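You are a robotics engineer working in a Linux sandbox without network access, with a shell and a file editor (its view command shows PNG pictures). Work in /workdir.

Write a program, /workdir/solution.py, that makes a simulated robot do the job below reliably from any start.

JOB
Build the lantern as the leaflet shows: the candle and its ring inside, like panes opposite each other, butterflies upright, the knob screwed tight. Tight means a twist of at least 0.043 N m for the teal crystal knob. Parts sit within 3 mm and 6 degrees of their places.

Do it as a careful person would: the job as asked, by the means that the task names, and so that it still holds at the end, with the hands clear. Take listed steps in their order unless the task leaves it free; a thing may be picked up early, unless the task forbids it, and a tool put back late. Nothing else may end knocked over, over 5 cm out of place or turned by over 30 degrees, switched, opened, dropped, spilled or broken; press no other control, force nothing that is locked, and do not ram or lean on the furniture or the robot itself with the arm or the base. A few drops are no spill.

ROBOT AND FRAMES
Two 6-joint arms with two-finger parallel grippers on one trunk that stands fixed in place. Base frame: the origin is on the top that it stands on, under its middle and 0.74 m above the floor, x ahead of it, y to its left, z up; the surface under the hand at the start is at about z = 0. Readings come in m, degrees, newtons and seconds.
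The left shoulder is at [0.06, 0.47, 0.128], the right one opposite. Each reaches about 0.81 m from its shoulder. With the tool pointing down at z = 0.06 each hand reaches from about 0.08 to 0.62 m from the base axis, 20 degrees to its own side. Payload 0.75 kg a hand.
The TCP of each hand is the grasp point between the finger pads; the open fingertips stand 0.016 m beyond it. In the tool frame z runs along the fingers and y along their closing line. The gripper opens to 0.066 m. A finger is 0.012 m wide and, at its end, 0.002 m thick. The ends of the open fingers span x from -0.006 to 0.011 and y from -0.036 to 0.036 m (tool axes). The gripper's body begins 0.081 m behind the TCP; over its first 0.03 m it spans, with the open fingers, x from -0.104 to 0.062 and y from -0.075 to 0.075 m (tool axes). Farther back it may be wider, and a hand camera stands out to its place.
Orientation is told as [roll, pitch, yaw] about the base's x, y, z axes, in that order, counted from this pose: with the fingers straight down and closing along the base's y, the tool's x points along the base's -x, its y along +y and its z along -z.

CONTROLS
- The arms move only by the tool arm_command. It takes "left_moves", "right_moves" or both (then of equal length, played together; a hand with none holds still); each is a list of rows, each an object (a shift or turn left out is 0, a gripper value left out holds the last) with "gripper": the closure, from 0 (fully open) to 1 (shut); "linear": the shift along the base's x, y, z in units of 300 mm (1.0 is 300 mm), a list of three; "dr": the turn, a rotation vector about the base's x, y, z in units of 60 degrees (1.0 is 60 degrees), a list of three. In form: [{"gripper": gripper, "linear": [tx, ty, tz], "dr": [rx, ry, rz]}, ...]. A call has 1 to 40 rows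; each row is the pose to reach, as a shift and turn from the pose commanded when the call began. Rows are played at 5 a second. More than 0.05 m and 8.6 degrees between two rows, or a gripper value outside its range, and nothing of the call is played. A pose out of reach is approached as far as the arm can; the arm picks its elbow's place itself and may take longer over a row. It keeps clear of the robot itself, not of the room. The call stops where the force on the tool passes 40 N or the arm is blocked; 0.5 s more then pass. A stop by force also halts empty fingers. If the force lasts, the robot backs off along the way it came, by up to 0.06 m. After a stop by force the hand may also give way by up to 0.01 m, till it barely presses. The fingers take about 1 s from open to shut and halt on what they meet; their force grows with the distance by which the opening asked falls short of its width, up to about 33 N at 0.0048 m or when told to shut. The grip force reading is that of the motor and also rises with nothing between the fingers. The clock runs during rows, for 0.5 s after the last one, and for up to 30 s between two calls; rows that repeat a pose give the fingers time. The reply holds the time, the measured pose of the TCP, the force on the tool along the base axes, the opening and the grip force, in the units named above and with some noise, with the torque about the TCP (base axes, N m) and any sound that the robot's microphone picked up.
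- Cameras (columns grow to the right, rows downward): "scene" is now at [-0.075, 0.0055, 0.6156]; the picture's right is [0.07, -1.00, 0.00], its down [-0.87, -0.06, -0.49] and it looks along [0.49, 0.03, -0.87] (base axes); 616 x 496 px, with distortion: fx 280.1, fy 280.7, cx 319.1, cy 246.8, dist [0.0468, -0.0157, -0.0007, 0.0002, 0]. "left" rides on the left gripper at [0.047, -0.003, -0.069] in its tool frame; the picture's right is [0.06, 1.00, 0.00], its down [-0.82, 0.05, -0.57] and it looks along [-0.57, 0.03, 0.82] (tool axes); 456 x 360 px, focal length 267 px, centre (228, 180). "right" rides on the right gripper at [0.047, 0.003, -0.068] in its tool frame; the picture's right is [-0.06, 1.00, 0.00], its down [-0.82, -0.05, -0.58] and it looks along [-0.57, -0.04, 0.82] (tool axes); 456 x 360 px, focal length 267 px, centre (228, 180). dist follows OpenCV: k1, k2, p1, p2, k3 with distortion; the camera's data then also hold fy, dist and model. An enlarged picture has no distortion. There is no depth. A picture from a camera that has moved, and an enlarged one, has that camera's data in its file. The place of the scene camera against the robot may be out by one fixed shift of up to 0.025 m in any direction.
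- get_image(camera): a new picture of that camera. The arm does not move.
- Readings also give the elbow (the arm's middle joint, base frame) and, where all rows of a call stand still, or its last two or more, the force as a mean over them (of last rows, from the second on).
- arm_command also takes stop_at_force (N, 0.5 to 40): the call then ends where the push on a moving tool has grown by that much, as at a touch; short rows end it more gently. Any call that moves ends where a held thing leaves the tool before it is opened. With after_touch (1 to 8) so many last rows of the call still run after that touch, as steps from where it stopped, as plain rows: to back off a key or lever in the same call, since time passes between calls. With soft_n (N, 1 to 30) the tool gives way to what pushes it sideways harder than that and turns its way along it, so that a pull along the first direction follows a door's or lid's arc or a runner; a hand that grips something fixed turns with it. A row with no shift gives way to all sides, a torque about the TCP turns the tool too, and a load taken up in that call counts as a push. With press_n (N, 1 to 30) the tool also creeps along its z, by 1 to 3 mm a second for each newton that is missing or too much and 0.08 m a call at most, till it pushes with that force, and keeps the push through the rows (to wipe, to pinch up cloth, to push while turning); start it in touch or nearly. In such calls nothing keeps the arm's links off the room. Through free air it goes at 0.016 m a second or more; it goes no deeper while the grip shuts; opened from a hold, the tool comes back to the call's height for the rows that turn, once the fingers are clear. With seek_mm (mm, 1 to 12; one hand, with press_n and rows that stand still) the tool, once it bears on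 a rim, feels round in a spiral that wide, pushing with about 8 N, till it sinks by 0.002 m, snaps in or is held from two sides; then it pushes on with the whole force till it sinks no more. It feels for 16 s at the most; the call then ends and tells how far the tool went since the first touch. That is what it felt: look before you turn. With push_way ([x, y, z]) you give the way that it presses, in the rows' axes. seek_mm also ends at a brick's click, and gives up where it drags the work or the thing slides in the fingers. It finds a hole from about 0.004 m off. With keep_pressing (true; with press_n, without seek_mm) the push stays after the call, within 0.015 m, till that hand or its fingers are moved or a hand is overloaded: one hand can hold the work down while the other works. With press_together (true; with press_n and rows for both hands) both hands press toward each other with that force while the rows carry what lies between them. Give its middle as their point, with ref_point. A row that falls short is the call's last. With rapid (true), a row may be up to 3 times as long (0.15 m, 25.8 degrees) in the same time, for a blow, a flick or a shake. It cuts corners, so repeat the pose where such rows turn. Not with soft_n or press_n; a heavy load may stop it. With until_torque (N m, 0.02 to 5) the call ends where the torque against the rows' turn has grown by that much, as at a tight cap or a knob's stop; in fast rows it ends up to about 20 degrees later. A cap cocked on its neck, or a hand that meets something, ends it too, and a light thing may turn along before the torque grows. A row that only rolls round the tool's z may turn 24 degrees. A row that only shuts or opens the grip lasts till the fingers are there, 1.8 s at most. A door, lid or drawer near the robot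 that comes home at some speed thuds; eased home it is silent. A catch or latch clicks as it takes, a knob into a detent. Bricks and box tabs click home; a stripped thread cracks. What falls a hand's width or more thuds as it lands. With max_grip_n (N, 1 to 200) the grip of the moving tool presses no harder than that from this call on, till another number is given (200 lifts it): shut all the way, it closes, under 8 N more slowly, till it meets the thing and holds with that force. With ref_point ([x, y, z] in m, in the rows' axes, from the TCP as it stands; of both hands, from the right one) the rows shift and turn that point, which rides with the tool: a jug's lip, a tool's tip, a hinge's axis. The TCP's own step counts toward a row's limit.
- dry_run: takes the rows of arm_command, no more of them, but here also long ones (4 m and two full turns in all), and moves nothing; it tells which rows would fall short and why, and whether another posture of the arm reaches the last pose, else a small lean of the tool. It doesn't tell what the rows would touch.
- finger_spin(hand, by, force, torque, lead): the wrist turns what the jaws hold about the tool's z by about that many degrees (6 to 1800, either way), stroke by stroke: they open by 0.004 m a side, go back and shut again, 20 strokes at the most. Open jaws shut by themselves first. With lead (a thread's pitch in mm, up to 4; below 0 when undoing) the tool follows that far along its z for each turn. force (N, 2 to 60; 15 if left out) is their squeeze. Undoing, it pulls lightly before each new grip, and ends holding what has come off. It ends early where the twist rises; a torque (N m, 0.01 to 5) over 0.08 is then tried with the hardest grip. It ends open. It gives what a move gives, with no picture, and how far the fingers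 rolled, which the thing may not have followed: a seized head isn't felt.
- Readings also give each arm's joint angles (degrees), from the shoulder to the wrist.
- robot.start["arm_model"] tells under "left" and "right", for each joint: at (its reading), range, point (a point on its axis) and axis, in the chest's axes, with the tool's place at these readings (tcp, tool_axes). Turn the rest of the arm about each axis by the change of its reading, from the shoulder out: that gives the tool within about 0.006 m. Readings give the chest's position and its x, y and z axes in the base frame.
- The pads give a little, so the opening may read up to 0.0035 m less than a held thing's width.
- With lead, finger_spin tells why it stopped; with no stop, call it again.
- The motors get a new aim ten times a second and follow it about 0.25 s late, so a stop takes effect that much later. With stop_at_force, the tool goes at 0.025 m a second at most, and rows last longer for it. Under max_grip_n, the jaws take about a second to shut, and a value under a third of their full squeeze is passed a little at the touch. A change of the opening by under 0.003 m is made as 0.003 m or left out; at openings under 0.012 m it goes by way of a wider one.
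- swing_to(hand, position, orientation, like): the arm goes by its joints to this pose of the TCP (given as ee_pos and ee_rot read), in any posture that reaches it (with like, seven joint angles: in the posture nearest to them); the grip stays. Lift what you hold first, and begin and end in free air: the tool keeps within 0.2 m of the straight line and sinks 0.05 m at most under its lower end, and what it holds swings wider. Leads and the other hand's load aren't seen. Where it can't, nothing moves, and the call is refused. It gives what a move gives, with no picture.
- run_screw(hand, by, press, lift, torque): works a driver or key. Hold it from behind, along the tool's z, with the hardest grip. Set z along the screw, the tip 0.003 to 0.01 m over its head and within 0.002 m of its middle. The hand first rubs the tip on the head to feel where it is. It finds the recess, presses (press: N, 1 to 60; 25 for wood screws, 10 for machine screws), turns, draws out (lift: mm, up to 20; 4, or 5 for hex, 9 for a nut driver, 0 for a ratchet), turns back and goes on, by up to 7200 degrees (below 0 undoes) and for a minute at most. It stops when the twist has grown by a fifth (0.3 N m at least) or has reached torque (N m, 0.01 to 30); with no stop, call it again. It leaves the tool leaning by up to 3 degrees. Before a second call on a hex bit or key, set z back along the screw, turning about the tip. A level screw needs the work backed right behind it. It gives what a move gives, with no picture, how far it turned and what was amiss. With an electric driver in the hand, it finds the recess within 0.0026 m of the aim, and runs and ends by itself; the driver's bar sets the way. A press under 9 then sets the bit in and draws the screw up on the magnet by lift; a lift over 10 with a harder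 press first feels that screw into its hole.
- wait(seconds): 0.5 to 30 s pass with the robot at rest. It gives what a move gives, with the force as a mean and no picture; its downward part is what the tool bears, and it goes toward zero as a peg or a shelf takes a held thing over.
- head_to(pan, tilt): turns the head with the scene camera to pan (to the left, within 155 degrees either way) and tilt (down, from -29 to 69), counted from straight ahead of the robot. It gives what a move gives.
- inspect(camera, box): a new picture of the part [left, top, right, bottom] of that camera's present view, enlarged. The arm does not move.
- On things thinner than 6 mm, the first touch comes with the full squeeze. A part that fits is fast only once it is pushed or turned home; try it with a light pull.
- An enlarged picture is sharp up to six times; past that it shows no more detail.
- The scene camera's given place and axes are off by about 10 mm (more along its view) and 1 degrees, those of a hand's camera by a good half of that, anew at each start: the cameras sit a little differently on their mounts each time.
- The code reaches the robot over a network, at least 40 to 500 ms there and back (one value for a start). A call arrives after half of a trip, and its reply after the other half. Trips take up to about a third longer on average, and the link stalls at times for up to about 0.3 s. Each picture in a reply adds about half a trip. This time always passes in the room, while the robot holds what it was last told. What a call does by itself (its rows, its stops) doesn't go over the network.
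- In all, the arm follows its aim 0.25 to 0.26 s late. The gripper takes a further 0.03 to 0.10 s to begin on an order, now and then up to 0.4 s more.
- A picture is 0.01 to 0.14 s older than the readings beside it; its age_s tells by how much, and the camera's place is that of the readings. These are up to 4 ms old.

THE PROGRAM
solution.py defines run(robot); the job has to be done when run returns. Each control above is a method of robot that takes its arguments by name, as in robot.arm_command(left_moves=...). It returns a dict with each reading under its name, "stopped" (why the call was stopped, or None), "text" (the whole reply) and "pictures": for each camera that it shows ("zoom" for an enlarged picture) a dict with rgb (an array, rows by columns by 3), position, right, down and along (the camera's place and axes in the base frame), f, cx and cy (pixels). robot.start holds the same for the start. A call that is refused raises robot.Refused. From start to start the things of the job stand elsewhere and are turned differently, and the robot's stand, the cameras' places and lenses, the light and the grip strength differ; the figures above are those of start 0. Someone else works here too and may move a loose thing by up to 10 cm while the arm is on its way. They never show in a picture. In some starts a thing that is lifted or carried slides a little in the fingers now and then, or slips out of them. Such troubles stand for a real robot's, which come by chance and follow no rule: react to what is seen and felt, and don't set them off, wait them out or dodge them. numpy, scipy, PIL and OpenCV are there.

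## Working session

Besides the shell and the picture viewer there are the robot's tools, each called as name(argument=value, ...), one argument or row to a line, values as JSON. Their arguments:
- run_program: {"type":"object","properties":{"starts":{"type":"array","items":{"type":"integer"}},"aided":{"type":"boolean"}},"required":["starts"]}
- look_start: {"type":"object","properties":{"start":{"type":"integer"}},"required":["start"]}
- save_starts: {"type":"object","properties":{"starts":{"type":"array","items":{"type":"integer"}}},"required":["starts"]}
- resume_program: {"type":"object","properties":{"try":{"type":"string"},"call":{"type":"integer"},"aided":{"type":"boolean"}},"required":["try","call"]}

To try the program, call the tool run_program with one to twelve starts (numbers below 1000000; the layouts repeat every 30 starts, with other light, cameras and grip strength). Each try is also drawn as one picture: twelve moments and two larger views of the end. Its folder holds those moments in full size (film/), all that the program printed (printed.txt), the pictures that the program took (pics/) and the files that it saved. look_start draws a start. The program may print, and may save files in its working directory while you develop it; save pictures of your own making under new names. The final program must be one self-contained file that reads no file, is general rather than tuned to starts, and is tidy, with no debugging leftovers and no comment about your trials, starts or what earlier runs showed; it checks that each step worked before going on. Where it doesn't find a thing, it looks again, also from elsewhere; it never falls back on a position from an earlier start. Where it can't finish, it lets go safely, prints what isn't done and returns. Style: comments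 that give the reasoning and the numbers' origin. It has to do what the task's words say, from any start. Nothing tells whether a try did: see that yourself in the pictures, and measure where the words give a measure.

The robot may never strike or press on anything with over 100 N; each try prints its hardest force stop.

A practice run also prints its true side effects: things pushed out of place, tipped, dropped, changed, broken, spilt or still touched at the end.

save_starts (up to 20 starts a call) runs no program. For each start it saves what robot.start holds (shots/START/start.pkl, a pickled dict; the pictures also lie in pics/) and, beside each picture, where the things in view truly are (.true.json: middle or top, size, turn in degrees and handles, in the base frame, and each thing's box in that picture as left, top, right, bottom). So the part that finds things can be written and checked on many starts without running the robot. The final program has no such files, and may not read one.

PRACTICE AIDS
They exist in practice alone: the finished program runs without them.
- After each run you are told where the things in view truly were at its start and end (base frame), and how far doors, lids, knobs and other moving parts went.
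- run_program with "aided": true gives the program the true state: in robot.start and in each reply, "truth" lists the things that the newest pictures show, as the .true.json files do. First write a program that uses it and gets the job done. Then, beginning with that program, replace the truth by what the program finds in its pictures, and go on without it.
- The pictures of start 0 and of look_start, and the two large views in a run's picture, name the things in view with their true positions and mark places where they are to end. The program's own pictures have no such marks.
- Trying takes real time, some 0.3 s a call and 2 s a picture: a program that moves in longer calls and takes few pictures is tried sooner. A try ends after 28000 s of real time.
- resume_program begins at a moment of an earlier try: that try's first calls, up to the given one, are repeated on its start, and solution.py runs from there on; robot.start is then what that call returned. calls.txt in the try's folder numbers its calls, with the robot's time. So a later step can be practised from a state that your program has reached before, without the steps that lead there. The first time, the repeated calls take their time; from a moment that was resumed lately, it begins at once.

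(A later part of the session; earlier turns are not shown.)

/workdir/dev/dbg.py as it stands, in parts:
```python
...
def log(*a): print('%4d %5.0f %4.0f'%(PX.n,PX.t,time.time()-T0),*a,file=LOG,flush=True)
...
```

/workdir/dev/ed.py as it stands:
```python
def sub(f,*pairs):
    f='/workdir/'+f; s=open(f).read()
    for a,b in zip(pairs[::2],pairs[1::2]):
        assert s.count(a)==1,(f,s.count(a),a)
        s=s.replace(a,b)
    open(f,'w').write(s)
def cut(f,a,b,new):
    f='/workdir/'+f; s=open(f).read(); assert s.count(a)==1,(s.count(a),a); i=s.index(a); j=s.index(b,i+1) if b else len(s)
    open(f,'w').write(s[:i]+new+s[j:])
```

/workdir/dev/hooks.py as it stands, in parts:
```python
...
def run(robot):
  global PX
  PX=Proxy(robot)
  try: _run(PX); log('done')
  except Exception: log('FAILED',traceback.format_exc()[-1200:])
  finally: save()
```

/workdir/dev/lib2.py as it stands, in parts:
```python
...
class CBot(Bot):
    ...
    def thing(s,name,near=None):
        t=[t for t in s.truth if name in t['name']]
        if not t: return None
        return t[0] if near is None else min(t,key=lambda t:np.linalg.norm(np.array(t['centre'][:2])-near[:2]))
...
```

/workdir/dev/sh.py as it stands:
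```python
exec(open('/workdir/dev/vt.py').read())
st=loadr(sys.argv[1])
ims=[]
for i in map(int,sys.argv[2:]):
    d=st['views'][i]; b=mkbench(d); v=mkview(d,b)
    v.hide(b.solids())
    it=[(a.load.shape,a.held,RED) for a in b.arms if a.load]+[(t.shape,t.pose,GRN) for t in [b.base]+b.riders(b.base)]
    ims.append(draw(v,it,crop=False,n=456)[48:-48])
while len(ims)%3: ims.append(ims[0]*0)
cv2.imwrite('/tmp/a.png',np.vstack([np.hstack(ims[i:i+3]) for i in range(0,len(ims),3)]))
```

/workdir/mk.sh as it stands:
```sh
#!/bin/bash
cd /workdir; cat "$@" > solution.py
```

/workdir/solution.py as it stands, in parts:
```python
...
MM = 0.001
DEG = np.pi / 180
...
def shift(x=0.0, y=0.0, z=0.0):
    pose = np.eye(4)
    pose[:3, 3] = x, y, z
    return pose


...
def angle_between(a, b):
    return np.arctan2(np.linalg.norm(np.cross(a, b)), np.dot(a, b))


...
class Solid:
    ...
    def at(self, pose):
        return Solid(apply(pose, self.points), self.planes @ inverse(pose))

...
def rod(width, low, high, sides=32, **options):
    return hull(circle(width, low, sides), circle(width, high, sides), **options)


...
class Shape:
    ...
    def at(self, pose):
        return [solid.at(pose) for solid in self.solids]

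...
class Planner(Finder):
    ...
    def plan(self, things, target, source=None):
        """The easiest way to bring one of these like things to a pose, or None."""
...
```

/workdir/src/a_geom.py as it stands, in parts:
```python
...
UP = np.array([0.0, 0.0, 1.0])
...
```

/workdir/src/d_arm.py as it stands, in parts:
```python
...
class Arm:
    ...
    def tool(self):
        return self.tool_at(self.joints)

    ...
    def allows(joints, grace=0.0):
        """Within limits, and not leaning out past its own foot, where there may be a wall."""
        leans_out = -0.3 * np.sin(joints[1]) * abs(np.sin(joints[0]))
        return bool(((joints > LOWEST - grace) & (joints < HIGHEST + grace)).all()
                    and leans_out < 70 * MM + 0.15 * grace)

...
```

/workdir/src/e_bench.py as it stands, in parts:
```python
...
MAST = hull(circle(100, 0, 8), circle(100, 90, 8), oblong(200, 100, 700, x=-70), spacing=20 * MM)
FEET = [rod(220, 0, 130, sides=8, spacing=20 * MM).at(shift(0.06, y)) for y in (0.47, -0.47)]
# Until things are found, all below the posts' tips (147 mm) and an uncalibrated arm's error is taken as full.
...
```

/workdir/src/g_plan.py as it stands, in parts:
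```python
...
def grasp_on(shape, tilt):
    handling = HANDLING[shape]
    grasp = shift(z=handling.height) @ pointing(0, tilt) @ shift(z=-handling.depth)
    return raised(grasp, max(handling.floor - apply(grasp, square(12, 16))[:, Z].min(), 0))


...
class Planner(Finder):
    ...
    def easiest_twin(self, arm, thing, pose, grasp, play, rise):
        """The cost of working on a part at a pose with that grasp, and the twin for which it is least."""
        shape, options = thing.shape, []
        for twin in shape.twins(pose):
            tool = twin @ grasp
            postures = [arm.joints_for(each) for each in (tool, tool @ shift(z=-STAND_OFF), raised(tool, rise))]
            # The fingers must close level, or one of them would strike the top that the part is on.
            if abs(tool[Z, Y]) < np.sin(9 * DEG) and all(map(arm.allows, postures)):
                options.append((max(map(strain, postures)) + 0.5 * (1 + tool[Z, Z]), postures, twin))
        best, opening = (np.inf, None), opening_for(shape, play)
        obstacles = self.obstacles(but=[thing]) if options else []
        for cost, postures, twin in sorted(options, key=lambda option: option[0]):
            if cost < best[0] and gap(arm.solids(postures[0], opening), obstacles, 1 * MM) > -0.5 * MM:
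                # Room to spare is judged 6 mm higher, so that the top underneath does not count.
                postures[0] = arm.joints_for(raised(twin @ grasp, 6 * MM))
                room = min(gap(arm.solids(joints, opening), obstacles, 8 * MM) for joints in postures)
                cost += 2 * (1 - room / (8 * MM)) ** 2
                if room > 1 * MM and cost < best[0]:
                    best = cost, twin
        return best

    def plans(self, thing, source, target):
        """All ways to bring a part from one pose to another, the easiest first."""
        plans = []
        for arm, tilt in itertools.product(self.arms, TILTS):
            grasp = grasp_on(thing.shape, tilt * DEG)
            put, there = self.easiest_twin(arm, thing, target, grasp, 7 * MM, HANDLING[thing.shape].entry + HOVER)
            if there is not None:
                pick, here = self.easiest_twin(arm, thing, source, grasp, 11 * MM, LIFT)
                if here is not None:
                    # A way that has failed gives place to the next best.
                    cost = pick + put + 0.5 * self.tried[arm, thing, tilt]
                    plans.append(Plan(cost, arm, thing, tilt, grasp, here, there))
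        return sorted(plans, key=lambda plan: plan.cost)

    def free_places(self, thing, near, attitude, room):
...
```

View /tmp/a.png

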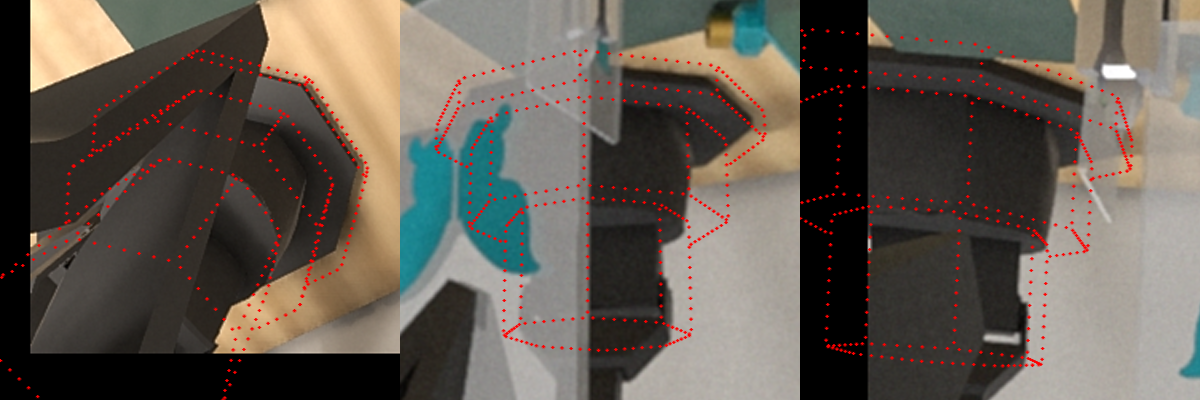

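```bash
cd /workdir && python - <<'E'
exec(open('/workdir/dev/ed.py').read())
sub('src/e_bench.py',"FEET = [rod(220, 0, 130, sides=8, spacing=20 * MM).at(shift(0.06, y)) for y in (0.47, -0.47)]",
"""FEET = [rod(width, 0, height, sides=8, spacing=20 * MM).at(shift(0.06, y))
        for y in (0.47, -0.47) for width, height in ((215, 25), (145, 160))]""")
sub('src/d_arm.py',"leans_out < 70 * MM + 0.15 * grace","leans_out < 90 * MM + 0.1 * grace",
"Within limits, and not leaning out past its own foot, where there may be a wall.","Within limits, and not leaning out to the wall, which it meets 130 mm beside its shoulder.")
sub('src/g_plan.py',"""            if abs(tool[Z, Y]) < np.sin(9 * DEG) and all(map(arm.allows, postures)):""",
"""            level = abs(tool[Z, Y]) < np.sin(9 * DEG)
            if level and angle_between(tool[:3, Z], -UP) < 70 * DEG and all(map(arm.allows, postures)):""",
"""    def plans(self, thing, source, target):
        \"\"\"All ways to bring a part from one pose to another, the easiest first.\"\"\"""","""    def plans(self, thing, source, target, shallower=0.0):
        \"\"\"All ways to bring a part from one pose to another, the easiest first; a shallower grip if need be.\"\"\"""",
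"grasp = grasp_on(thing.shape, tilt * DEG)\n","grasp = grasp_on(thing.shape, tilt * DEG) @ shift(z=-shallower)\n",
"""        return sorted(plans, key=lambda plan: plan.cost)
""","""        if plans or shallower:
            return sorted(plans, key=lambda plan: plan.cost)
        return self.plans(thing, source, target, 3 * MM)
""")
E
(python dev/t_plan.py 1 2 3 5 6 10 12 15 > /tmp/p1 2>&1 & python dev/t_plan.py 18 19 21 22 23 26 27 29 > /tmp/p2 2>&1; wait); cat /tmp/p1 /tmp/p2 | sed 's/ba:.*\] //; s/ri:.*ro:[^ ]*//' | cut -c1-230; ./mk.sh src/[a-i]_*.py dev/dbg.py dev/hooks.py; python -m pyflakes solution.py 2>&1 | head
```

```text
1 ca:l24/0.2  RELAY0 kn:r-105/0.7 kn:r55/0.7 12s
2 ca:l24/0.2  kn:r66/1.1 3s
3 ca:l24/0.2  RELAY0 kn:r-105/0.0 kn:r55/0.7 11s
5 ca:l24/0.2  kn:r55/0.6 3s
6 ca:l24/0.2  kn:r-66/1.0 3s
10 ca:l66/1.0  kn:r45/0.4 3s
12 RELAY0 ca:l105/0.6 ca:r45/0.9  kn:r66/0.6 20s
15 ca:l24/0.2  kn:r-66/1.3 3s
18 ca:l-24/0.4  kn:r45/0.5 4s
19 ca:l24/0.2  kn:r-66/0.8 3s
21 ca:l24/0.2  kn:r-66/1.3 3s
22 ca:l24/0.3  kn:r-66/1.3 3s
23 ca:l24/0.2  RELAY0 kn:r90/0.1 kn:r45/0.6 11s
26 ca:l24/0.2  RELAY0 kn:r90/0.0 kn:r-55/0.8 12s
27 ca:l24/0.2  RELAY0 kn:r-105/0.0 kn:r55/0.7 11s
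29 ca:l24/0.2  RELAY0 kn:r90/0.0 kn:r45/0.5 10s
python3.13: No module named pyflakes
```

run_program(
  starts=[0,1,5,7,9,10,11,12,13,18,20,26],
  aided=true,
)

```text
start 0: the program ran to its end; ended at 1281 s after 664 calls; force stops 0; side effects: none; picture: runs/031_start0/film.png
truly, at the start (base frame, m): lantern base middle [0.418, -0.017, 0.021], turned 2.0 degrees; cream votive candle middle [0.205, 0.137, 0.045], turned -117.0 degrees; gold candle ring middle [0.165, -0.215, 0.014], turned 45.0 degrees; lantern post middle [0.301, 0.09, 0.082], turned -90.0 degrees; butterfly pane middle [0.299, -0.19, 0.066], turned -90.0 degrees; lantern post middle [0.349, 0.09, 0.082], turned -90.0 degrees; teal pane middle [0.395, -0.19, 0.066], turned -90.0 degrees; lantern post middle [0.397, 0.09, 0.082], turned -90.0 degrees; butterfly pane middle [0.347, -0.19, 0.066], turned -90.0 degrees; lantern post middle [0.445, 0.09, 0.082], turned -90.0 degrees; teal pane middle [0.443, -0.19, 0.066], turned -90.0 degrees; lantern roof middle [0.365, 0.233, 0.033], turned -126.0 degrees; teal crystal knob middle [0.338, -0.324, 0.022], turned -18.0 degrees; post rack middle [0.373, 0.09, 0.019], turned -90.0 degrees; pane rack middle [0.373, -0.19, 0.02], turned -90.0 degrees; green project board middle [0.323, -0.035, 0.004], turned -90.0 degrees
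truly, at the end (base frame, m): lantern base middle [0.29, -0.038, 0.021], turned -75.0 degrees; lantern post middle [0.259, -0.092, 0.079], turned -75.0 degrees; butterfly pane middle [0.278, 0.005, 0.08], turned -164.0 degrees; lantern post middle [0.344, -0.069, 0.079], turned -166.0 degrees; teal pane middle [0.333, -0.027, 0.08], turned -74.0 degrees; lantern post middle [0.321, 0.016, 0.079], turned -164.0 degrees; lantern post middle [0.236, -0.007, 0.079], turned -165.0 degrees; teal pane middle [0.247, -0.05, 0.08], turned -75.0 degrees; lantern roof middle [0.29, -0.038, 0.159], turned -75.0 degrees; teal crystal knob middle [0.29, -0.038, 0.191], turned -165.0 degrees; pane rack middle [0.367, -0.19, 0.02], turned -90.0 degrees; post rack middle [0.372, 0.091, 0.019], turned -90.0 degrees; green project board middle [0.322, -0.035, 0.004], turned -90.0 degrees
Trying again, as the knob is not where it should be.
Trying again, as the right arm stopped in row 8 (right hand): the held thing left the tool; the commanded pose is now the measured one.
The lantern is built and its knob is tight.

start 1: the program ran to its end; ended at 2278 s after 1131 calls; force stops 0; side effects: ln roof is still touched; picture: runs/031_start1/film.png
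truly, at the start (base frame, m): lantern base middle [0.247, -0.047, 0.021], turned -43.0 degrees; cream votive candle middle [0.096, 0.1, 0.045], turned -79.0 degrees; gold candle ring middle [0.102, -0.108, 0.014], turned 4.0 degrees; lantern post middle [0.201, 0.09, 0.082], turned -90.0 degrees; butterfly pane middle [0.199, -0.19, 0.066], turned -90.0 degrees; lantern post middle [0.249, 0.09, 0.082], turned -90.0 degrees; teal pane middle [0.295, -0.19, 0.066], turned -90.0 degrees; lantern post middle [0.297, 0.09, 0.082], turned -90.0 degrees; butterfly pane middle [0.247, -0.19, 0.066], turned -90.0 degrees; lantern post middle [0.345, 0.09, 0.082], turned -90.0 degrees; teal pane middle [0.343, -0.19, 0.066], turned -90.0 degrees; lantern roof middle [0.247, 0.281, 0.033], turned -23.0 degrees; teal crystal knob middle [0.223, -0.278, 0.022], turned -45.0 degrees; leaflet middle [0.49, -0.035, 0.133], turned -90.0 degrees; post rack middle [0.273, 0.09, 0.019], turned -90.0 degrees; green project board middle [0.223, -0.035, 0.004], turned -90.0 degrees
truly, at the end (base frame, m): lantern base middle [0.252, 0.037, 0.021], turned -30.0 degrees; cream votive candle middle [0.253, 0.037, 0.064], turned -133.0 degrees; gold candle ring middle [0.253, 0.037, 0.04], turned -57.0 degrees; lantern post middle [0.192, 0.021, 0.079], turned -116.0 degrees; butterfly pane middle [0.291, 0.015, 0.08], turned -120.0 degrees; lantern post middle [0.269, -0.023, 0.079], turned 149.0 degrees; teal pane middle [0.274, 0.076, 0.08], turned 150.0 degrees; lantern post middle [0.236, 0.098, 0.079], turned 150.0 degrees; butterfly pane middle [0.214, 0.06, 0.08], turned -121.0 degrees; lantern post middle [0.312, 0.054, 0.079], turned 151.0 degrees; teal pane middle [0.232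, 0.0, 0.08], turned 150.0 degrees; lantern roof middle [0.117, -0.034, 0.052], turned 41.0 degrees; teal crystal knob middle [0.125, -0.06, 0.026], turned -168.0 degrees; pane rack middle [0.27, -0.191, 0.02], turned -89.0 degrees; post rack middle [0.285, 0.123, 0.019], turned -108.0 degrees; green project board middle [0.223, -0.035, 0.004], turned -90.0 degrees
Trying again, as the left arm stopped in row 6 (left hand): the held thing left the tool; the commanded pose is now the measured one.
Trying again, as the knob cannot be made out in the hand.
Trying again, as the lantern is not where it was.
Trying again, as the base is nowhere to be seen.
Trying again, as the base is nowhere to be seen.
Trying again, as the base is nowhere to be seen.
Trying again, as the base is nowhere to be seen.
Trying again, as the base is nowhere to be seen.
Trying again, as the base is nowhere to be seen.
Giving up, as the base is nowhere to be seen. Not fitted: knob. The knob is not tight.

start 5: the program ran to its end; ended at 1398 s after 655 calls; force stops 0; side effects: none; picture: runs/031_start5/film.png
truly, at the start (base frame, m): lantern base middle [0.346, -0.035, 0.021], turned -43.0 degrees; cream votive candle middle [0.145, 0.094, 0.045], turned 103.0 degrees; gold candle ring middle [0.12, -0.191, 0.014], turned 120.0 degrees; lantern post middle [0.251, 0.09, 0.082], turned -90.0 degrees; butterfly pane middle [0.249, -0.19, 0.066], turned -90.0 degrees; lantern post middle [0.299, 0.09, 0.082], turned -90.0 degrees; teal pane middle [0.345, -0.19, 0.066], turned -90.0 degrees; lantern post middle [0.347, 0.09, 0.082], turned -90.0 degrees; butterfly pane middle [0.297, -0.19, 0.066], turned -90.0 degrees; lantern post middle [0.395, 0.09, 0.082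], turned -90.0 degrees; teal pane middle [0.393, -0.19, 0.066], turned -90.0 degrees; lantern roof middle [0.295, 0.237, 0.033], turned 71.0 degrees; teal crystal knob middle [0.226, -0.378, 0.013], turned -52.0 degrees; post rack middle [0.323, 0.09, 0.019], turned -90.0 degrees; leaflet middle [0.54, -0.035, 0.133], turned -90.0 degrees; green project board middle [0.273, -0.035, 0.004], turned -90.0 degrees
truly, at the end (base frame, m): lantern base middle [0.28, -0.039, 0.021], turned 13.0 degrees; lantern post middle [0.333, -0.072, 0.079], turned -77.0 degrees; lantern post middle [0.313, 0.014, 0.079], turned -166.0 degrees; teal pane middle [0.269, 0.004, 0.08], turned -166.0 degrees; lantern post middle [0.227, -0.007, 0.079], turned -166.0 degrees; butterfly pane middle [0.237, -0.05, 0.08], turned -76.0 degrees; lantern post middle [0.247, -0.092, 0.079], turned -77.0 degrees; teal pane middle [0.289, -0.083, 0.08], turned -166.0 degrees; lantern roof middle [0.28, -0.04, 0.159], turned 104.0 degrees; teal crystal knob middle [0.28, -0.04, 0.191], turned -166.0 degrees; pane rack middle [0.319, -0.196, 0.02], turned -86.0 degrees; post rack middle [0.327, 0.085, 0.019], turned -92.0 degrees; green project board middle [0.273, -0.035, 0.004], turned -90.0 degrees; leaflet middle [0.54, -0.035, 0.133], turned -90.0 degrees
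The lantern is built and its knob is tight.

start 7: the program ran to its end; ended at 1477 s after 673 calls; force stops 0; side effects: none; picture: runs/031_start7/film.png
truly, at the start (base frame, m): lantern base middle [0.352, -0.04, 0.021], turned -66.0 degrees; cream votive candle middle [0.17, 0.186, 0.045], turned -141.0 degrees; gold candle ring middle [0.135, -0.165, 0.014], turned -43.0 degrees; lantern post middle [0.251, 0.09, 0.082], turned -90.0 degrees; butterfly pane middle [0.249, -0.19, 0.066], turned -90.0 degrees; lantern post middle [0.299, 0.09, 0.082], turned -90.0 degrees; teal pane middle [0.345, -0.19, 0.066], turned -90.0 degrees; lantern post middle [0.347, 0.09, 0.082], turned -90.0 degrees; butterfly pane middle [0.297, -0.19, 0.066], turned -90.0 degrees; lantern post middle [0.395, 0.09, 0.082], turned -90.0 degrees; teal pane middle [0.393, -0.19, 0.066], turned -90.0 degrees; lantern roof middle [0.279, 0.283, 0.033], turned 13.0 degrees; teal crystal knob middle [0.138, -0.343, 0.022], turned -69.0 degrees; post rack middle [0.323, 0.09, 0.019], turned -90.0 degrees; pane rack middle [0.323, -0.19, 0.02], turned -90.0 degrees; leaflet middle [0.541, -0.026, 0.133], turned -90.0 degrees
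truly, at the end (base frame, m): lantern base middle [0.28, -0.043, 0.021], turned -76.0 degrees; cream votive candle middle [0.279, -0.043, 0.064], turned -85.0 degrees; lantern post middle [0.247, -0.096, 0.079], turned -77.0 degrees; butterfly pane middle [0.269, 0.0, 0.08], turned -167.0 degrees; lantern post middle [0.312, 0.01, 0.079], turned -167.0 degrees; butterfly pane middle [0.289, -0.086, 0.08], turned -167.0 degrees; lantern post middle [0.227, -0.01, 0.079], turned -77.0 degrees; teal pane middle [0.237, -0.053, 0.08], turned -77.0 degrees; lantern roof middle [0.279, -0.043, 0.159], turned -77.0 degrees; teal crystal knob middle [0.279, -0.043, 0.191], turned -76.0 degrees; pane rack middle [0.319, -0.192, 0.02], turned -92.0 degrees; post rack middle [0.321, 0.09, 0.019], turned -89.0 degrees; green project board middle [0.273, -0.035, 0.004], turned -90.0 degrees
Trying again, as the candle is not where it should be.
Trying again, as the lantern is not where it was.
The lantern is built and its knob is tight.

start 9: the program ran to its end; ended at 798 s after 393 calls; force stops 0; side effects: none; picture: runs/031_start9/film.png
truly, at the start (base frame, m): lantern base middle [0.286, -0.029, 0.021], turned 22.0 degrees; cream votive candle middle [0.119, 0.192, 0.045], turned 54.0 degrees; gold candle ring middle [0.124, -0.189, 0.014], turned -80.0 degrees; lantern post middle [0.201, 0.09, 0.082], turned -90.0 degrees; butterfly pane middle [0.199, -0.19, 0.066], turned -90.0 degrees; lantern post middle [0.249, 0.09, 0.082], turned -90.0 degrees; teal pane middle [0.295, -0.19, 0.066], turned -90.0 degrees; lantern post middle [0.297, 0.09, 0.082], turned -90.0 degrees; butterfly pane middle [0.247, -0.19, 0.066], turned -90.0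 degrees; lantern post middle [0.345, 0.09, 0.082], turned -90.0 degrees; teal pane middle [0.343, -0.19, 0.066], turned -90.0 degrees; lantern roof middle [0.273, 0.207, 0.033], turned -90.0 degrees; teal crystal knob middle [0.256, -0.327, 0.022], turned -49.0 degrees; post rack middle [0.273, 0.09, 0.019], turned -90.0 degrees; leaflet middle [0.49, -0.035, 0.133], turned -90.0 degrees; pane rack middle [0.273, -0.19, 0.02], turned -90.0 degrees
truly, at the end (base frame, m): lantern base middle [0.277, -0.034, 0.021], turned 97.0 degrees; cream votive candle middle [0.278, -0.035, 0.064], turned 59.0 degrees; gold candle ring middle [0.278, -0.035, 0.04], turned -52.0 degrees; lantern post middle [0.239, -0.083, 0.079], turned -173.0 degrees; butterfly pane middle [0.233, -0.039, 0.08], turned -83.0 degrees; lantern post middle [0.228, 0.004, 0.079], turned -175.0 degrees; teal pane middle [0.301, -0.217, 0.066], turned 90.0 degrees; lantern post middle [0.316, 0.015, 0.079], turned -173.0 degrees; butterfly pane middle [0.224, -0.228, 0.025], turned 4.0 degrees; lantern post middle [0.326, -0.073, 0.079], turned -84.0 degrees; teal pane middle [0.351, -0.232, 0.061], turned 91.0 degrees; lantern roof middle [0.273, 0.207, 0.033], turned -90.0 degrees; teal crystal knob middle [0.257, -0.327, 0.022], turned -49.0 degrees; pane rack middle [0.277, -0.149, 0.02], turned -90.0 degrees; post rack middle [0.272, 0.092, 0.019], turned -90.0 degrees; green project board middle [0.223, -0.035, 0.004], turned -90.0 degrees
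Trying again, as there is no free way for the left arm.
Trying again, as the butterfly pane cannot be made out in the hand.
Trying again, as no arm can bring the butterfly pane to its place.
Trying again, as no arm can bring the butterfly pane to its place.
Trying again, as no arm can bring the butterfly pane to its place.
Trying again, as no arm can bring the butterfly pane to its place.
Trying again, as no arm can bring the butterfly pane to its place.
Trying again, as no arm can bring the butterfly pane to its place.
Trying again, as no arm can bring the butterfly pane to its place.
Giving up, as no arm can bring the butterfly pane to its place. Not fitted: butterfly pane, teal pane, teal pane, roof, knob. The knob is not tight.

start 10: the program ran to its end; ended at 1374 s after 640 calls; force stops 0; side effects: none; picture: runs/031_start10/film.png
truly, at the start (base frame, m): lantern base middle [0.311, -0.04, 0.021], turned 178.0 degrees; cream votive candle middle [0.11, 0.149, 0.019], turned 92.0 degrees; gold candle ring middle [0.223, -0.216, 0.014], turned 165.0 degrees; lantern post middle [0.301, 0.09, 0.082], turned -90.0 degrees; butterfly pane middle [0.299, -0.19, 0.066], turned -90.0 degrees; lantern post middle [0.349, 0.09, 0.082], turned -90.0 degrees; teal pane middle [0.395, -0.19, 0.066], turned -90.0 degrees; lantern post middle [0.397, 0.09, 0.082], turned -90.0 degrees; butterfly pane middle [0.347, -0.19, 0.066], turned -90.0 degrees; lantern post middle [0.445, 0.09, 0.082], turned -90.0 degrees; teal pane middle [0.443, -0.19, 0.066], turned -90.0 degrees; lantern roof middle [0.375, 0.277, 0.033], turned 73.0 degrees; teal crystal knob middle [0.337, -0.317, 0.022], turned 130.0 degrees; pane rack middle [0.373, -0.19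, 0.02], turned -90.0 degrees; post rack middle [0.373, 0.09, 0.019], turned -90.0 degrees; green project board middle [0.323, -0.035, 0.004], turned -90.0 degrees
truly, at the end (base frame, m): lantern base middle [0.284, -0.038, 0.021], turned -165.0 degrees; lantern post middle [0.315, 0.017, 0.079], turned -164.0 degrees; lantern post middle [0.338, -0.068, 0.079], turned -165.0 degrees; teal pane middle [0.295, -0.08, 0.08], turned -164.0 degrees; lantern post middle [0.23, -0.007, 0.079], turned -165.0 degrees; butterfly pane middle [0.241, -0.049, 0.08], turned -74.0 degrees; lantern post middle [0.253, -0.092, 0.079], turned -75.0 degrees; teal pane middle [0.271, 0.005, 0.08], turned -165.0 degrees; lantern roof middle [0.284, -0.037, 0.159], turned 106.0 degrees; teal crystal knob middle [0.284, -0.037, 0.191], turned -120.0 degrees; pane rack middle [0.362, -0.192, 0.02], turned -86.0 degrees; post rack middle [0.372, 0.091, 0.019], turned -90.0 degrees; green project board middle [0.323, -0.035, 0.004], turned -90.0 degrees
Trying again, as the face of a pane was not in view.
Trying again, as the knob is not where it should be.
Trying again, as the right arm stopped in row 4 (right hand): the held thing left the tool; the commanded pose is now the measured one.
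The lantern is built and its knob is tight.

start 11: the program ran to its end; ended at 1218 s after 613 calls; force stops 0; side effects: none; picture: runs/031_start11/film.png
truly, at the start (base frame, m): lantern base middle [0.223, -0.035, 0.021], turned -90.0 degrees; cream votive candle middle [0.095, 0.172, 0.045], turned -179.0 degrees; gold candle ring middle [0.072, -0.255, 0.014], turned -54.0 degrees; lantern post middle [0.201, 0.09, 0.082], turned -90.0 degrees; butterfly pane middle [0.199, -0.19, 0.066], turned -90.0 degrees; lantern post middle [0.249, 0.09, 0.082], turned -90.0 degrees; teal pane middle [0.295, -0.19, 0.066], turned -90.0 degrees; lantern post middle [0.297, 0.09, 0.082], turned -90.0 degrees; butterfly pane middle [0.247, -0.19, 0.066], turned -90.0 degrees; lantern post middle [0.345, 0.09, 0.082], turned -90.0 degrees; teal pane middle [0.343, -0.19, 0.066], turned -90.0 degrees; lantern roof middle [0.258, 0.269, 0.033], turned -94.0 degrees; teal crystal knob middle [0.308, -0.3, 0.022], turned 106.0 degrees; post rack middle [0.273, 0.09, 0.019], turned -90.0 degrees; leaflet middle [0.49, -0.035, 0.133], turned -90.0 degrees; pane rack middle [0.273, -0.19, 0.02], turned -90.0 degrees
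truly, at the end (base frame, m): lantern base middle [0.279, -0.041, 0.021], turned -75.0 degrees; lantern post middle [0.225, -0.009, 0.079], turned -75.0 degrees; butterfly pane middle [0.236, -0.052, 0.08], turned -74.0 degrees; lantern post middle [0.333, -0.071, 0.079], turned -165.0 degrees; teal pane middle [0.267, 0.003, 0.08], turned -165.0 degrees; lantern post middle [0.248, -0.094, 0.079], turned -76.0 degrees; lantern post middle [0.31, 0.014, 0.079], turned -164.0 degrees; teal pane middle [0.29, -0.083, 0.08], turned -164.0 degrees; lantern roof middle [0.279, -0.04, 0.159], turned -75.0 degrees; teal crystal knob middle [0.279, -0.04, 0.191], turned -74.0 degrees; pane rack middle [0.269, -0.194, 0.02], turned -86.0 degrees; post rack middle [0.273, 0.092, 0.019], turned -90.0 degrees; green project board middle [0.223, -0.035, 0.004], turned -90.0 degrees; leaflet middle [0.49, -0.035, 0.133], turned -90.0 degrees
The lantern is built and its knob is tight.

start 12: the program ran to its end; ended at 477 s after 202 calls; force stops 0; side effects: none; picture: runs/031_start12/film.png
truly, at the start (base frame, m): lantern base middle [0.247, -0.047, 0.021], turned 103.0 degrees; cream votive candle middle [0.014, 0.174, 0.019], turned 85.0 degrees; gold candle ring middle [0.124, -0.235, 0.014], turned 86.0 degrees; lantern post middle [0.199, 0.101, 0.082], turned -90.0 degrees; butterfly pane middle [0.197, -0.179, 0.066], turned -90.0 degrees; lantern post middle [0.247, 0.101, 0.082], turned -90.0 degrees; teal pane middle [0.293, -0.179, 0.066], turned -90.0 degrees; lantern post middle [0.295, 0.101, 0.082], turned -90.0 degrees; butterfly pane middle [0.245, -0.179, 0.066], turned -90.0 degrees; lantern post middle [0.343, 0.101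, 0.082], turned -90.0 degrees; teal pane middle [0.341, -0.179, 0.066], turned -90.0 degrees; lantern roof middle [0.239, 0.313, 0.032], turned -17.0 degrees; teal crystal knob middle [0.34, -0.297, 0.022], turned -84.0 degrees; post rack middle [0.271, 0.101, 0.019], turned -90.0 degrees; pane rack middle [0.271, -0.179, 0.02], turned -90.0 degrees; green project board middle [0.221, -0.024, 0.004], turned -90.0 degrees
truly, at the end (base frame, m): lantern base middle [0.282, -0.033, 0.021], turned -175.0 degrees; cream votive candle middle [0.137, -0.007, 0.027], turned -136.0 degrees; gold candle ring middle [0.124, -0.234, 0.014], turned 86.0 degrees; lantern post middle [0.199, 0.102, 0.082], turned -90.0 degrees; butterfly pane middle [0.197, -0.178, 0.066], turned -90.0 degrees; lantern post middle [0.247, 0.102, 0.082], turned -90.0 degrees; teal pane middle [0.293, -0.178, 0.066], turned -90.0 degrees; lantern post middle [0.295, 0.102, 0.082], turned -90.0 degrees; butterfly pane middle [0.245, -0.178, 0.066], turned -90.0 degrees; lantern post middle [0.343, 0.102, 0.082], turned -90.0 degrees; teal pane middle [0.341, -0.178, 0.066], turned -90.0 degrees; lantern roof middle [0.239, 0.313, 0.032], turned -17.0 degrees; teal crystal knob middle [0.34, -0.297, 0.022], turned -84.0 degrees; pane rack middle [0.271, -0.178, 0.02], turned -90.0 degrees; post rack middle [0.271, 0.102, 0.019], turned -90.0 degrees; leaflet middle [0.49, -0.035, 0.133], turned -90.0 degrees
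Trying again, as there is no free way for the left arm.
Trying again, as there is no free way for the left arm.
Trying again, as the candle is not where it should be.
Trying again, as the candle is not where it should be.
Trying again, as there is no free way for the right arm.
Trying again, as there is no free way for the right arm.
Trying again, as there is no free way for the right arm.
Trying again, as there is no free way for the right arm.
Giving up, as there is no free way for the right arm. Not fitted: candle, ring, post, post, post, post, butterfly pane, butterfly pane, teal pane, teal pane, roof, knob. The knob is not tight.

start 13: the program ran to its end; ended at 1191 s after 640 calls; force stops 0; side effects: none; picture: runs/031_start13/film.png
truly, at the start (base frame, m): lantern base middle [0.46, -0.112, 0.021], turned -98.0 degrees; cream votive candle middle [0.104, -0.02, 0.037], turned 94.0 degrees; gold candle ring middle [0.223, -0.288, 0.014], turned 98.0 degrees; lantern post middle [0.351, 0.04, 0.082], turned -90.0 degrees; butterfly pane middle [0.349, -0.24, 0.066], turned -90.0 degrees; lantern post middle [0.399, 0.04, 0.082], turned -90.0 degrees; teal pane middle [0.445, -0.24, 0.066], turned -90.0 degrees; lantern post middle [0.447, 0.04, 0.082], turned -90.0 degrees; butterfly pane middle [0.397, -0.24, 0.066], turned -90.0 degrees; lantern post middle [0.495, 0.04, 0.082], turned -90.0 degrees; teal pane middle [0.493, -0.24, 0.066], turned -90.0 degrees; lantern roof middle [0.39, 0.245, 0.032], turned 67.0 degrees; teal crystal knob middle [0.394, -0.396, 0.022], turned 65.0 degrees; post rack middle [0.423, 0.04, 0.019], turned -90.0 degrees; pane rack middle [0.423, -0.24, 0.02], turned -90.0 degrees; green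 project board middle [0.373, -0.085, 0.004], turned -90.0 degrees
truly, at the end (base frame, m): lantern base middle [0.31, -0.08, 0.021], turned 13.0 degrees; lantern post middle [0.343, -0.027, 0.079], turned -168.0 degrees; butterfly pane middle [0.267, -0.091, 0.08], turned -76.0 degrees; lantern post middle [0.363, -0.113, 0.079], turned 14.0 degrees; lantern post middle [0.257, -0.047, 0.079], turned -166.0 degrees; lantern post middle [0.278, -0.133, 0.079], turned -76.0 degrees; teal pane middle [0.321, -0.123, 0.08], turned -166.0 degrees; lantern roof middle [0.31, -0.08, 0.159], turned -76.0 degrees; teal crystal knob middle [0.31, -0.08, 0.191], turned -75.0 degrees; pane rack middle [0.418, -0.24, 0.02], turned -88.0 degrees; green project board middle [0.373, -0.085, 0.004], turned -90.0 degrees; post rack middle [0.422, 0.039, 0.019], turned -89.0 degrees
The lantern is built and its knob is tight.

start 18: the program ran to its end; ended at 1318 s after 650 calls; force stops 0; side effects: none; picture: runs/031_start18/film.png
truly, at the start (base frame, m): lantern base middle [0.257, -0.05, 0.021], turned 179.0 degrees; cream votive candle middle [0.09, 0.029, 0.045], turned 95.0 degrees; gold candle ring middle [0.077, -0.14, 0.014], turned 58.0 degrees; lantern post middle [0.201, 0.09, 0.082], turned -90.0 degrees; butterfly pane middle [0.199, -0.19, 0.066], turned -90.0 degrees; lantern post middle [0.249, 0.09, 0.082], turned -90.0 degrees; teal pane middle [0.295, -0.19, 0.066], turned -90.0 degrees; lantern post middle [0.297, 0.09, 0.082], turned -90.0 degrees; butterfly pane middle [0.247, -0.19, 0.066], turned -90.0 degrees; lantern post middle [0.345, 0.09, 0.082], turned -90.0 degrees; teal pane middle [0.343, -0.19, 0.066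], turned -90.0 degrees; lantern roof middle [0.226, 0.257, 0.033], turned -107.0 degrees; teal crystal knob middle [0.152, -0.307, 0.022], turned -18.0 degrees; post rack middle [0.273, 0.09, 0.019], turned -90.0 degrees; green project board middle [0.223, -0.035, 0.004], turned -90.0 degrees; leaflet middle [0.497, -0.04, 0.133], turned -89.0 degrees
truly, at the end (base frame, m): lantern base middle [0.276, -0.044, 0.021], turned -166.0 degrees; lantern post middle [0.243, -0.097, 0.079], turned -78.0 degrees; butterfly pane middle [0.233, -0.054, 0.08], turned -76.0 degrees; lantern post middle [0.329, -0.077, 0.079], turned -166.0 degrees; teal pane middle [0.265, -0.001, 0.08], turned -166.0 degrees; lantern post middle [0.223, -0.011, 0.079], turned -166.0 degrees; lantern post middle [0.308, 0.009, 0.079], turned -165.0 degrees; lantern roof middle [0.276, -0.044, 0.159], turned -77.0 degrees; teal crystal knob middle [0.276, -0.044, 0.191], turned -76.0 degrees; pane rack middle [0.273, -0.19, 0.02], turned -89.0 degrees; post rack middle [0.273, 0.091, 0.019], turned -90.0 degrees; green project board middle [0.223, -0.035, 0.004], turned -90.0 degrees; leaflet middle [0.497, -0.04, 0.133], turned -89.0 degrees
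The lantern is built and its knob is tight.

start 20: the program ran to its end; ended at 979 s after 541 calls; force stops 7, the hardest at 48 N; side effects: ln pane3 is still touched; ln pane0 is still touched; ln candle does not stay where it was left; ln pane0 does not stay where it was left; ln base does not stay where it was left; ln collar does not stay where it was left; picture: runs/031_start20/film.png
truly, at the start (base frame, m): lantern base middle [0.315, -0.01, 0.021], turned 176.0 degrees; cream votive candle middle [0.1, 0.171, 0.045], turned 41.0 degrees; gold candle ring middle [0.108, -0.12, 0.014], turned -25.0 degrees; lantern post middle [0.201, 0.09, 0.082], turned -90.0 degrees; butterfly pane middle [0.199, -0.19, 0.066], turned -90.0 degrees; lantern post middle [0.249, 0.09, 0.082], turned -90.0 degrees; teal pane middle [0.295, -0.19, 0.066], turned -90.0 degrees; lantern post middle [0.297, 0.09, 0.082], turned -90.0 degrees; butterfly pane middle [0.247, -0.19, 0.066], turned -90.0 degrees; lantern post middle [0.345, 0.09, 0.082], turned -90.0 degrees; teal pane middle [0.343, -0.19, 0.066], turned -90.0 degrees; lantern roof middle [0.295, 0.232, 0.033], turned -169.0 degrees; teal crystal knob middle [0.218, -0.336, 0.022], turned 147.0 degrees; post rack middle [0.273, 0.09, 0.019], turned -90.0 degrees; leaflet middle [0.496, -0.025, 0.133], turned -89.0 degrees; pane rack middle [0.273, -0.19, 0.02], turned -90.0 degrees
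truly, at the end (base frame, m): lantern base middle [0.294, -0.065, 0.056], turned 106.0 degrees; cream votive candle middle [0.318, -0.109, 0.069], turned 37.0 degrees; gold candle ring middle [0.306, -0.095, 0.069], turned 33.0 degrees; lantern post middle [0.275, -0.155, 0.062], turned -74.0 degrees; butterfly pane middle [0.298, -0.072, 0.13], turned -163.0 degrees; lantern post middle [0.36, -0.131, 0.062], turned -163.0 degrees; teal pane middle [0.352, -0.103, 0.094], turned -74.0 degrees; lantern post middle [0.254, -0.085, 0.129], turned -165.0 degrees; butterfly pane middle [0.319, -0.147, 0.064], turned -163.0 degrees; lantern post middle [0.343, -0.059, 0.13], turned -161.0 degrees; teal pane middle [0.329, -0.148, 0.132], turned -85.0 degrees; lantern roof middle [0.295, 0.232, 0.033], turned -169.0 degrees; teal crystal knob middle [0.218, -0.336, 0.022], turned 147.0 degrees; pane rack middle [0.272, -0.184, 0.02], turned -84.0 degrees; leaflet middle [0.496, -0.025, 0.133], turned -89.0 degrees; green project board middle [0.223, -0.035, 0.004], turned -90.0 degrees
Trying again, as there is no free place to look from.
Trying again, as the right arm stopped in row 4 (right hand): the force on the tool passed its limit at 40 N (the readings are from after the stop); the commanded pose is now the measured one.
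Trying again, as the right arm stopped in row 3 (right hand): the force on the tool passed its limit at 40 N (the readings are from after the stop); the commanded pose is now the measured one.
Trying again, as the teal pane cannot be made out in the hand.
Trying again, as the right arm cannot go there in a straight line.
Trying again, as the right arm stopped in row 7 (right hand): the force on the tool passed its limit at 47 N (the readings are from after the stop); the commanded pose is now the measured one.
Trying again, as the right arm stopped in row 4 (right hand): the force on the tool passed its limit at 46 N (the readings are from after the stop); the commanded pose is now the measured one.
Trying again, as the right arm stopped in row 3 (right hand): the force on the tool passed its limit at 48 N (the readings are from after the stop); the commanded pose is now the measured one.
Giving up, as the right arm stopped in row 3 (right hand): the force on the tool passed its limit at 48 N (the readings are from after the stop); the commanded pose is now the measured one. Not fitted: teal pane, roof, knob. The knob is not tight.

start 26: the program ran to its end; ended at 1310 s after 643 calls; force stops 0; side effects: none; picture: runs/031_start26/film.png
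truly, at the start (base frame, m): lantern base middle [0.251, -0.022, 0.021], turned 70.0 degrees; cream votive candle middle [0.118, 0.08, 0.045], turned -90.0 degrees; gold candle ring middle [0.114, -0.233, 0.014], turned -26.0 degrees; lantern post middle [0.201, 0.09, 0.082], turned -90.0 degrees; butterfly pane middle [0.199, -0.19, 0.066], turned -90.0 degrees; lantern post middle [0.249, 0.09, 0.082], turned -90.0 degrees; teal pane middle [0.295, -0.19, 0.066], turned -90.0 degrees; lantern post middle [0.297, 0.09, 0.082], turned -90.0 degrees; butterfly pane middle [0.247, -0.19, 0.066], turned -90.0 degrees; lantern post middle [0.345, 0.09, 0.082], turned -90.0 degrees; teal pane middle [0.343, -0.19, 0.066], turned -90.0 degrees; lantern roof middle [0.2, 0.23, 0.033], turned 98.0 degrees; teal crystal knob middle [0.264, -0.367, 0.015], turned -123.0 degrees; post rack middle [0.273, 0.09, 0.019], turned -90.0 degrees; pane rack middle [0.273, -0.19, 0.02], turned -90.0 degrees; green project board middle [0.223, -0.035, 0.004], turned -90.0 degrees
truly, at the end (base frame, m): lantern base middle [0.284, -0.04, 0.021], turned 105.0 degrees; lantern post middle [0.23, -0.008, 0.079], turned -75.0 degrees; lantern post middle [0.337, -0.071, 0.079], turned -166.0 degrees; teal pane middle [0.272, 0.003, 0.08], turned -165.0 degrees; lantern post middle [0.252, -0.094, 0.079], turned -76.0 degrees; butterfly pane middle [0.24, -0.051, 0.08], turned -75.0 degrees; lantern post middle [0.315, 0.014, 0.079], turned -165.0 degrees; lantern roof middle [0.283, -0.039, 0.159], turned 15.0 degrees; teal crystal knob middle [0.283, -0.039, 0.191], turned -29.0 degrees; pane rack middle [0.271, -0.19, 0.02], turned -90.0 degrees; post rack middle [0.271, 0.091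, 0.019], turned -90.0 degrees; green project board middle [0.223, -0.035, 0.004], turned -90.0 degrees; leaflet middle [0.49, -0.035, 0.133], turned -90.0 degrees
Trying again, as the right gripper stopped in row 1 (right hand): the held thing left the tool; the commanded pose is now the measured one.
The lantern is built and its knob is tight.
```

```bash
cd /workdir; mkdir -p bak/c4b && cp src/*.py bak/c4b/
L(){ cut -c1-135 runs/031_start$1/log.txt | sed 's/  */ /g; s/ [0-9.]*s$//' ; }
for s in 0 10 26; do echo "== $s"; L $s | grep -B4 -A1 "PRINT Try" | grep -v "TEXT\|line_up\|adjust" | tail -9; done; tail -qn1 runs/031_*/log.txt | awk '{printf "%s ",$3}'
```

```text
== 0
 514 919 1353 == knob right cost 0.60 tilt 55 from (348.9 -329.3 21.4) to (286.2 -39.0 180.3) q [ 80 8 98 -58 58 89]
 517 929 1362 eye_up TROUBLE the knob is not where it should be
 517 929 1362 PRINT Trying again, as the knob is not where it should be. @ persist/advance/fetch/pick/pick/reach_for/eye_up
 527 948 1379 confirm knob (355.7 -275.4 21.5) t90.0 TRUE(5.3 0.4 0.5) t90 v113
--
 634 1232 1844 twist (9, -0.01, 0.0271, -124)
 638 1239 1863 twist TROUBLE the right arm stopped in row 8 (right hand): the held thing left the tool; the commanded pose is now the 
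 638 1239 1863 PRINT Trying again, as the right arm stopped in row 8 (right hand): the held thing left the tool; the commanded pose is
 640 1243 1872 eye_up v122 0.54 0.2 -0.6 -0.2 | -0.0 0.0 1.3 TRUE(3.3 0.6 -6.1) t0
== 10
 512 1045 1416 == knob right cost 0.43 tilt 45 from (320.4 -305.6 21.4) to (280.8 -39.0 180.6) q [ 49 7 95 42 55 -72]
 515 1055 1423 eye_up TROUBLE the knob is not where it should be
 515 1055 1423 PRINT Trying again, as the knob is not where it should be. @ persist/advance/fetch/pick/pick/reach_for/eye_up
 526 1080 1444 confirm knob (293.7 -280.4 20.9) t79.4 TRUE(5.3 1.4 0.1) t79 v122
--
 612 1325 1866 twist (10, -0.05, 0.0274, -118)
 616 1332 1883 twist TROUBLE the right arm stopped in row 4 (right hand): the held thing left the tool; the commanded pose is now the 
 616 1332 1883 PRINT Trying again, as the right arm stopped in row 4 (right hand): the held thing left the tool; the commanded pose is
 618 1335 1889 eye_up v129 0.59 1.9 -0.0 -0.2 | -0.0 0.0 -0.0 TRUE(1.9 1.6 -6.3) t0
== 26
 605 1244 1899 twist (None, 0.13, 0.0269, 136)
 611 1258 1921 twist (12, -0.02, 0.0276, -120)
 614 1264 1936 PRINT Trying again, as the right gripper stopped in row 1 (right hand): the held thing left the tool; the commanded pos
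 616 1265 1942 eye_up v113 0.57 1.0 0.1 -0.2 | -0.0 0.0 -0.3 TRUE(2.0 0.2 -5.7) t0
1920 3447 1939 1872 563 1793 2033 1549 1995 2108 2188 1168 
```

```bash
cd /workdir && L(){ cut -c1-135 runs/031_start$1/log.txt | sed 's/  */ /g; s/ [0-9.]*s$//' ; }
echo == 9; L 9 | grep -B5 -A4 "PRINT Trying again, as there is no free" | head -11;  echo == 20; L 20 | grep -B6 -A3 "no free place"; grep "no free place\|no free way" runs/031_start{9,20,12}/log.txt | sed 's/.*@//' | uniq; grep PRINT runs/031_start20/log.txt | sed 's/.*@//' | head -3
```

```text
== 9
 96 226 269 picked 0.2 0.3 1.0 | 0.1 -0.1 0.1 open 47.2
 103 239 294 line_up True -0.7 -0.8 1.8 | -0.2 0.2 -0.0
 105 242 303 lower -3 0.5 0.1 -0.5 | 0.0 -0.1 -0.1
 108 246 307 eye_up v39 0.81 -0.4 2.2 -0.5 | -0.1 0.1 -8.4 TRUE(-2.6 3.8 0.5) t0
 108 246 308 == candle left cost 0.20 tilt 24 from (122.3 189.0 8.4) to (279.6 -37.8 27.5) q [-66 27 85 -1 44 0]
 109 250 311 PRINT Trying again, as there is no free way for the left arm. @ persist/advance/fetch/pick/pick/reach_for/travel/travel
 109 250 311 == candle left cost 0.26 tilt 12 from (122.3 189.0 8.4) to (279.6 -37.8 27.5) q [-66 34 70 0 63 0]
 111 254 315 eye_up v40 0.94 -0.3 -0.2 0.2 | -0.1 -0.2 1.0 TRUE(-3.1 3.0 -0.1) t0
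 115 262 320 line_up True 0.2 1.6 3.8 | 0.3 0.2 -0.0
 118 267 327 picked 0.5 -0.0 -0.7 | 0.0 0.0 0.1 open 36.7
== 20
 439 807 1150 gauge 0.80 -1.1 1.2 -4.2 | 0.3 0.4 0.3 TRUE(2.7 -3.5 -2.5) t0
 439 807 1150 sunk True
 446 820 1183 lower 5 0.8 0.0 6.2 | 0.2 -0.2 -0.1
 447 822 1190 lower -1 1.5 0.7 6.1 | 0.4 -0.4 0.1
 448 824 1197 press -0.6 0.3 -0.1 | 0.2 0.1 -0.1
 448 824 1197 enter teal pane False
 449 828 1211 PRINT Trying again, as there is no free place to look from. @ persist/advance/insert/watch/look_across/go_and_look
 455 840 1236 TEXT ['stopped in row 4 (right hand): the force on the tool passed its limit at 40 N (the readings are from after the
 455 840 1236 line_up TROUBLE the right arm stopped in row 4 (right hand): the force on the tool passed its limit at 40 N (the readin
 455 840 1236 PRINT Trying again, as the right arm stopped in row 4 (right hand): the force on the tool passed its limit at 40 N (the
 persist/advance/fetch/pick/pick/reach_for/travel/travel
 persist/advance/insert/watch/look_across/go_and_look
 persist/advance/fetch/carry_to/travel/travel
 persist/advance/fetch/carry_to/travel
 persist/advance/fetch/search/look_down/make_room/send_to_rest/travel
 run/build/persist/advance/fetch/search/look_down/make_room/send_to_rest/travel
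 persist/advance/insert/watch/look_across/go_and_look
 persist/advance/carry_to/set_down/line_up/line/follow
 persist/advance/carry_to/set_down/line_up/line/follow
```

```bash
cd /workdir && cat > dev/L <<'E'
#!/bin/bash
cut -c1-${W:-135} /workdir/runs/$1/log.txt | sed 's/  */ /g; s/ [0-9.]*s$//; s/-0\.0/0/g; s/\b0\.0\b/0/g' | awk -v a=${2:-0} -v b=${3:-99999} '$1>=a && $1<=b {$2="";$3="";print}' | sed 's/  */ /g'
E
chmod +x dev/L; dev/L 031_start20 418 439; echo == 9; dev/L 031_start9 290 380 | grep -v "register\|line_up" | tail -14; echo == 10; dev/L 031_start10 560 660 | grep "twist\|stands" | tail -9|cut -c1-70
```

```text
418 line_up True -0.8 0.5 3.8 | -0.3 -0.1 0.3
421 picked -0.2 -0.5 -1.1 | 0 -0.1 -0.5 open 1.8
424 register v93 0.70 -1.6 0.1 1.0 | -0.1 -0.1 0.1 az 57
427 register v94 0.66 -1.2 0.5 0.7 | -0.2 -0.1 -0.1 az 138
427 gauge 0.63 9.1 -28.3 6.1 | 0 0.2 0 TRUE(1.1 -2.0 -6.2) t1
432 line_up True -0.1 0.2 3.9 | 0 0 0
438 lower 95 0.5 0 95.3 | -0.1 -0.1 0
439 register v95 0.73 -1.7 1.4 0.9 | 0.1 -0.2 -0.3 az 138
439 gauge 0.80 -1.1 1.2 -4.2 | 0.3 0.4 0.3 TRUE(2.7 -3.5 -2.5) t0
439 sunk True
== 9
353 lower 95 -0.1 -0.4 94.4 | -0.2 0.1 0
354 gauge 0.81 0.1 -1.1 -0.1 | -0.7 -0.3 -0.1 TRUE(-2.8 3.3 -1.9) t0
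354 sunk True
360 lower 5 -0.9 -0.8 3.1 | -0.4 0.1 0.2
361 lower -1 0.7 0.6 1.6 | 0.4 -0.3 -0.1
362 press 0.1 0.2 0 | 0.1 0 -0.1
363 gauge 0.75 -1.1 1.2 -0.3 | 0.9 0 0.3 TRUE(-2.5 2.9 -1.0) t0
363 sunk True
363 enter butterfly pane True
366 eye_up v82 0.85 -6.1 -14.9 0 | 0 0 -4.7 TRUE(3.0 18.6 0.4) t0
366 == butterfly pane right cost 0.35 tilt 12 from (250.4 -193.5 14.0) to (323.3 -32.7 27.4) q [ 54 25 75 11 70 -43]
368 eye_up v83 0.74 -1.2 3.9 -0.1 | -2.2 -4.6 1.5 TRUE(2.1 -28.2 -1.0) t117
370 eye_up v84 0.67 -3.0 -0.2 -0.3 | -0.8 -2.9 0.2 TRUE(3.5 -27.5 -0.9) t117
375 picked -0.3 0 -0.9 | 0 0 0.1 open 2.0
== 10
588 twist (None, 0.04, 0.0266, 140)
594 twist (None, 0.04, 0.0266, 140)
600 twist (None, 0.07, 0.0266, 140)
606 twist (None, 0.11, 0.0266, 140)
612 twist (10, 05, 0.0274, -118)
616 twist TROUBLE the right arm stopped in row 4 (right hand): the hel
629 twist (5, 02, 0.0272, -123)
634 twist (5, 03, 0.0274, -118)
639 stands_at True 0.85 0 0.2 -0.5 | 0.9 0.2 -0.4
```

```bash
cd /workdir && echo == 1; dev/L 031_start1 0 700 | grep -B4 -A3 "PRINT" | grep -v "TEXT\|TROUB\|line_up" | head -22; echo; for f in runs/031_*; do grep gauge $f/log.txt | awk -v f=${f#*start} '($6^2+$7^2+$8^2>25){print f,$1,$5,$6,$7,$8}' ; done | paste - - - -
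```

```text
== 1

0 329 0.75 6.1 1.8 0.4	0 372 0.76 11.3 1.6 0.6	0 416 0.67 1.2 -2.7 -6.7	0 456 0.77 3.1 -8.2 1.1
10 459 0.82 15.0 2.9 1.2	11 339 0.74 0.9 -5.4 1.4	11 456 0.79 -15.0 -4.3 -0.2	13 429 0.79 6.2 1.9 1.2
18 303 0.84 0.6 -0.5 -16.0	18 461 0.78 -13.9 -4.1 1.0	20 305 0.83 2.5 -0.6 -4.8	20 347 0.80 -15.7 -5.6 0.8
20 427 0.63 9.1 -28.3 6.1	20 489 0.47 -3.7 12.9 19.5	20 529 0.47 -11.9 39.1 30.1	26 348 0.81 -0.3 1.5 -9.3
26 449 0.76 -3.4 -1.4 -13.5	5 323 0.75 0.3 -0.3 -31.3	5 404 0.83 0.3 6.6 1.1	5 533 0.76 -0.7 -0.1 -5.3
7 400 0.80 5.2 2.4 1.2	7 489 0.76 0.5 5.4 1.7	9 344 0.85 -0.2 10.6 -16.7	
```

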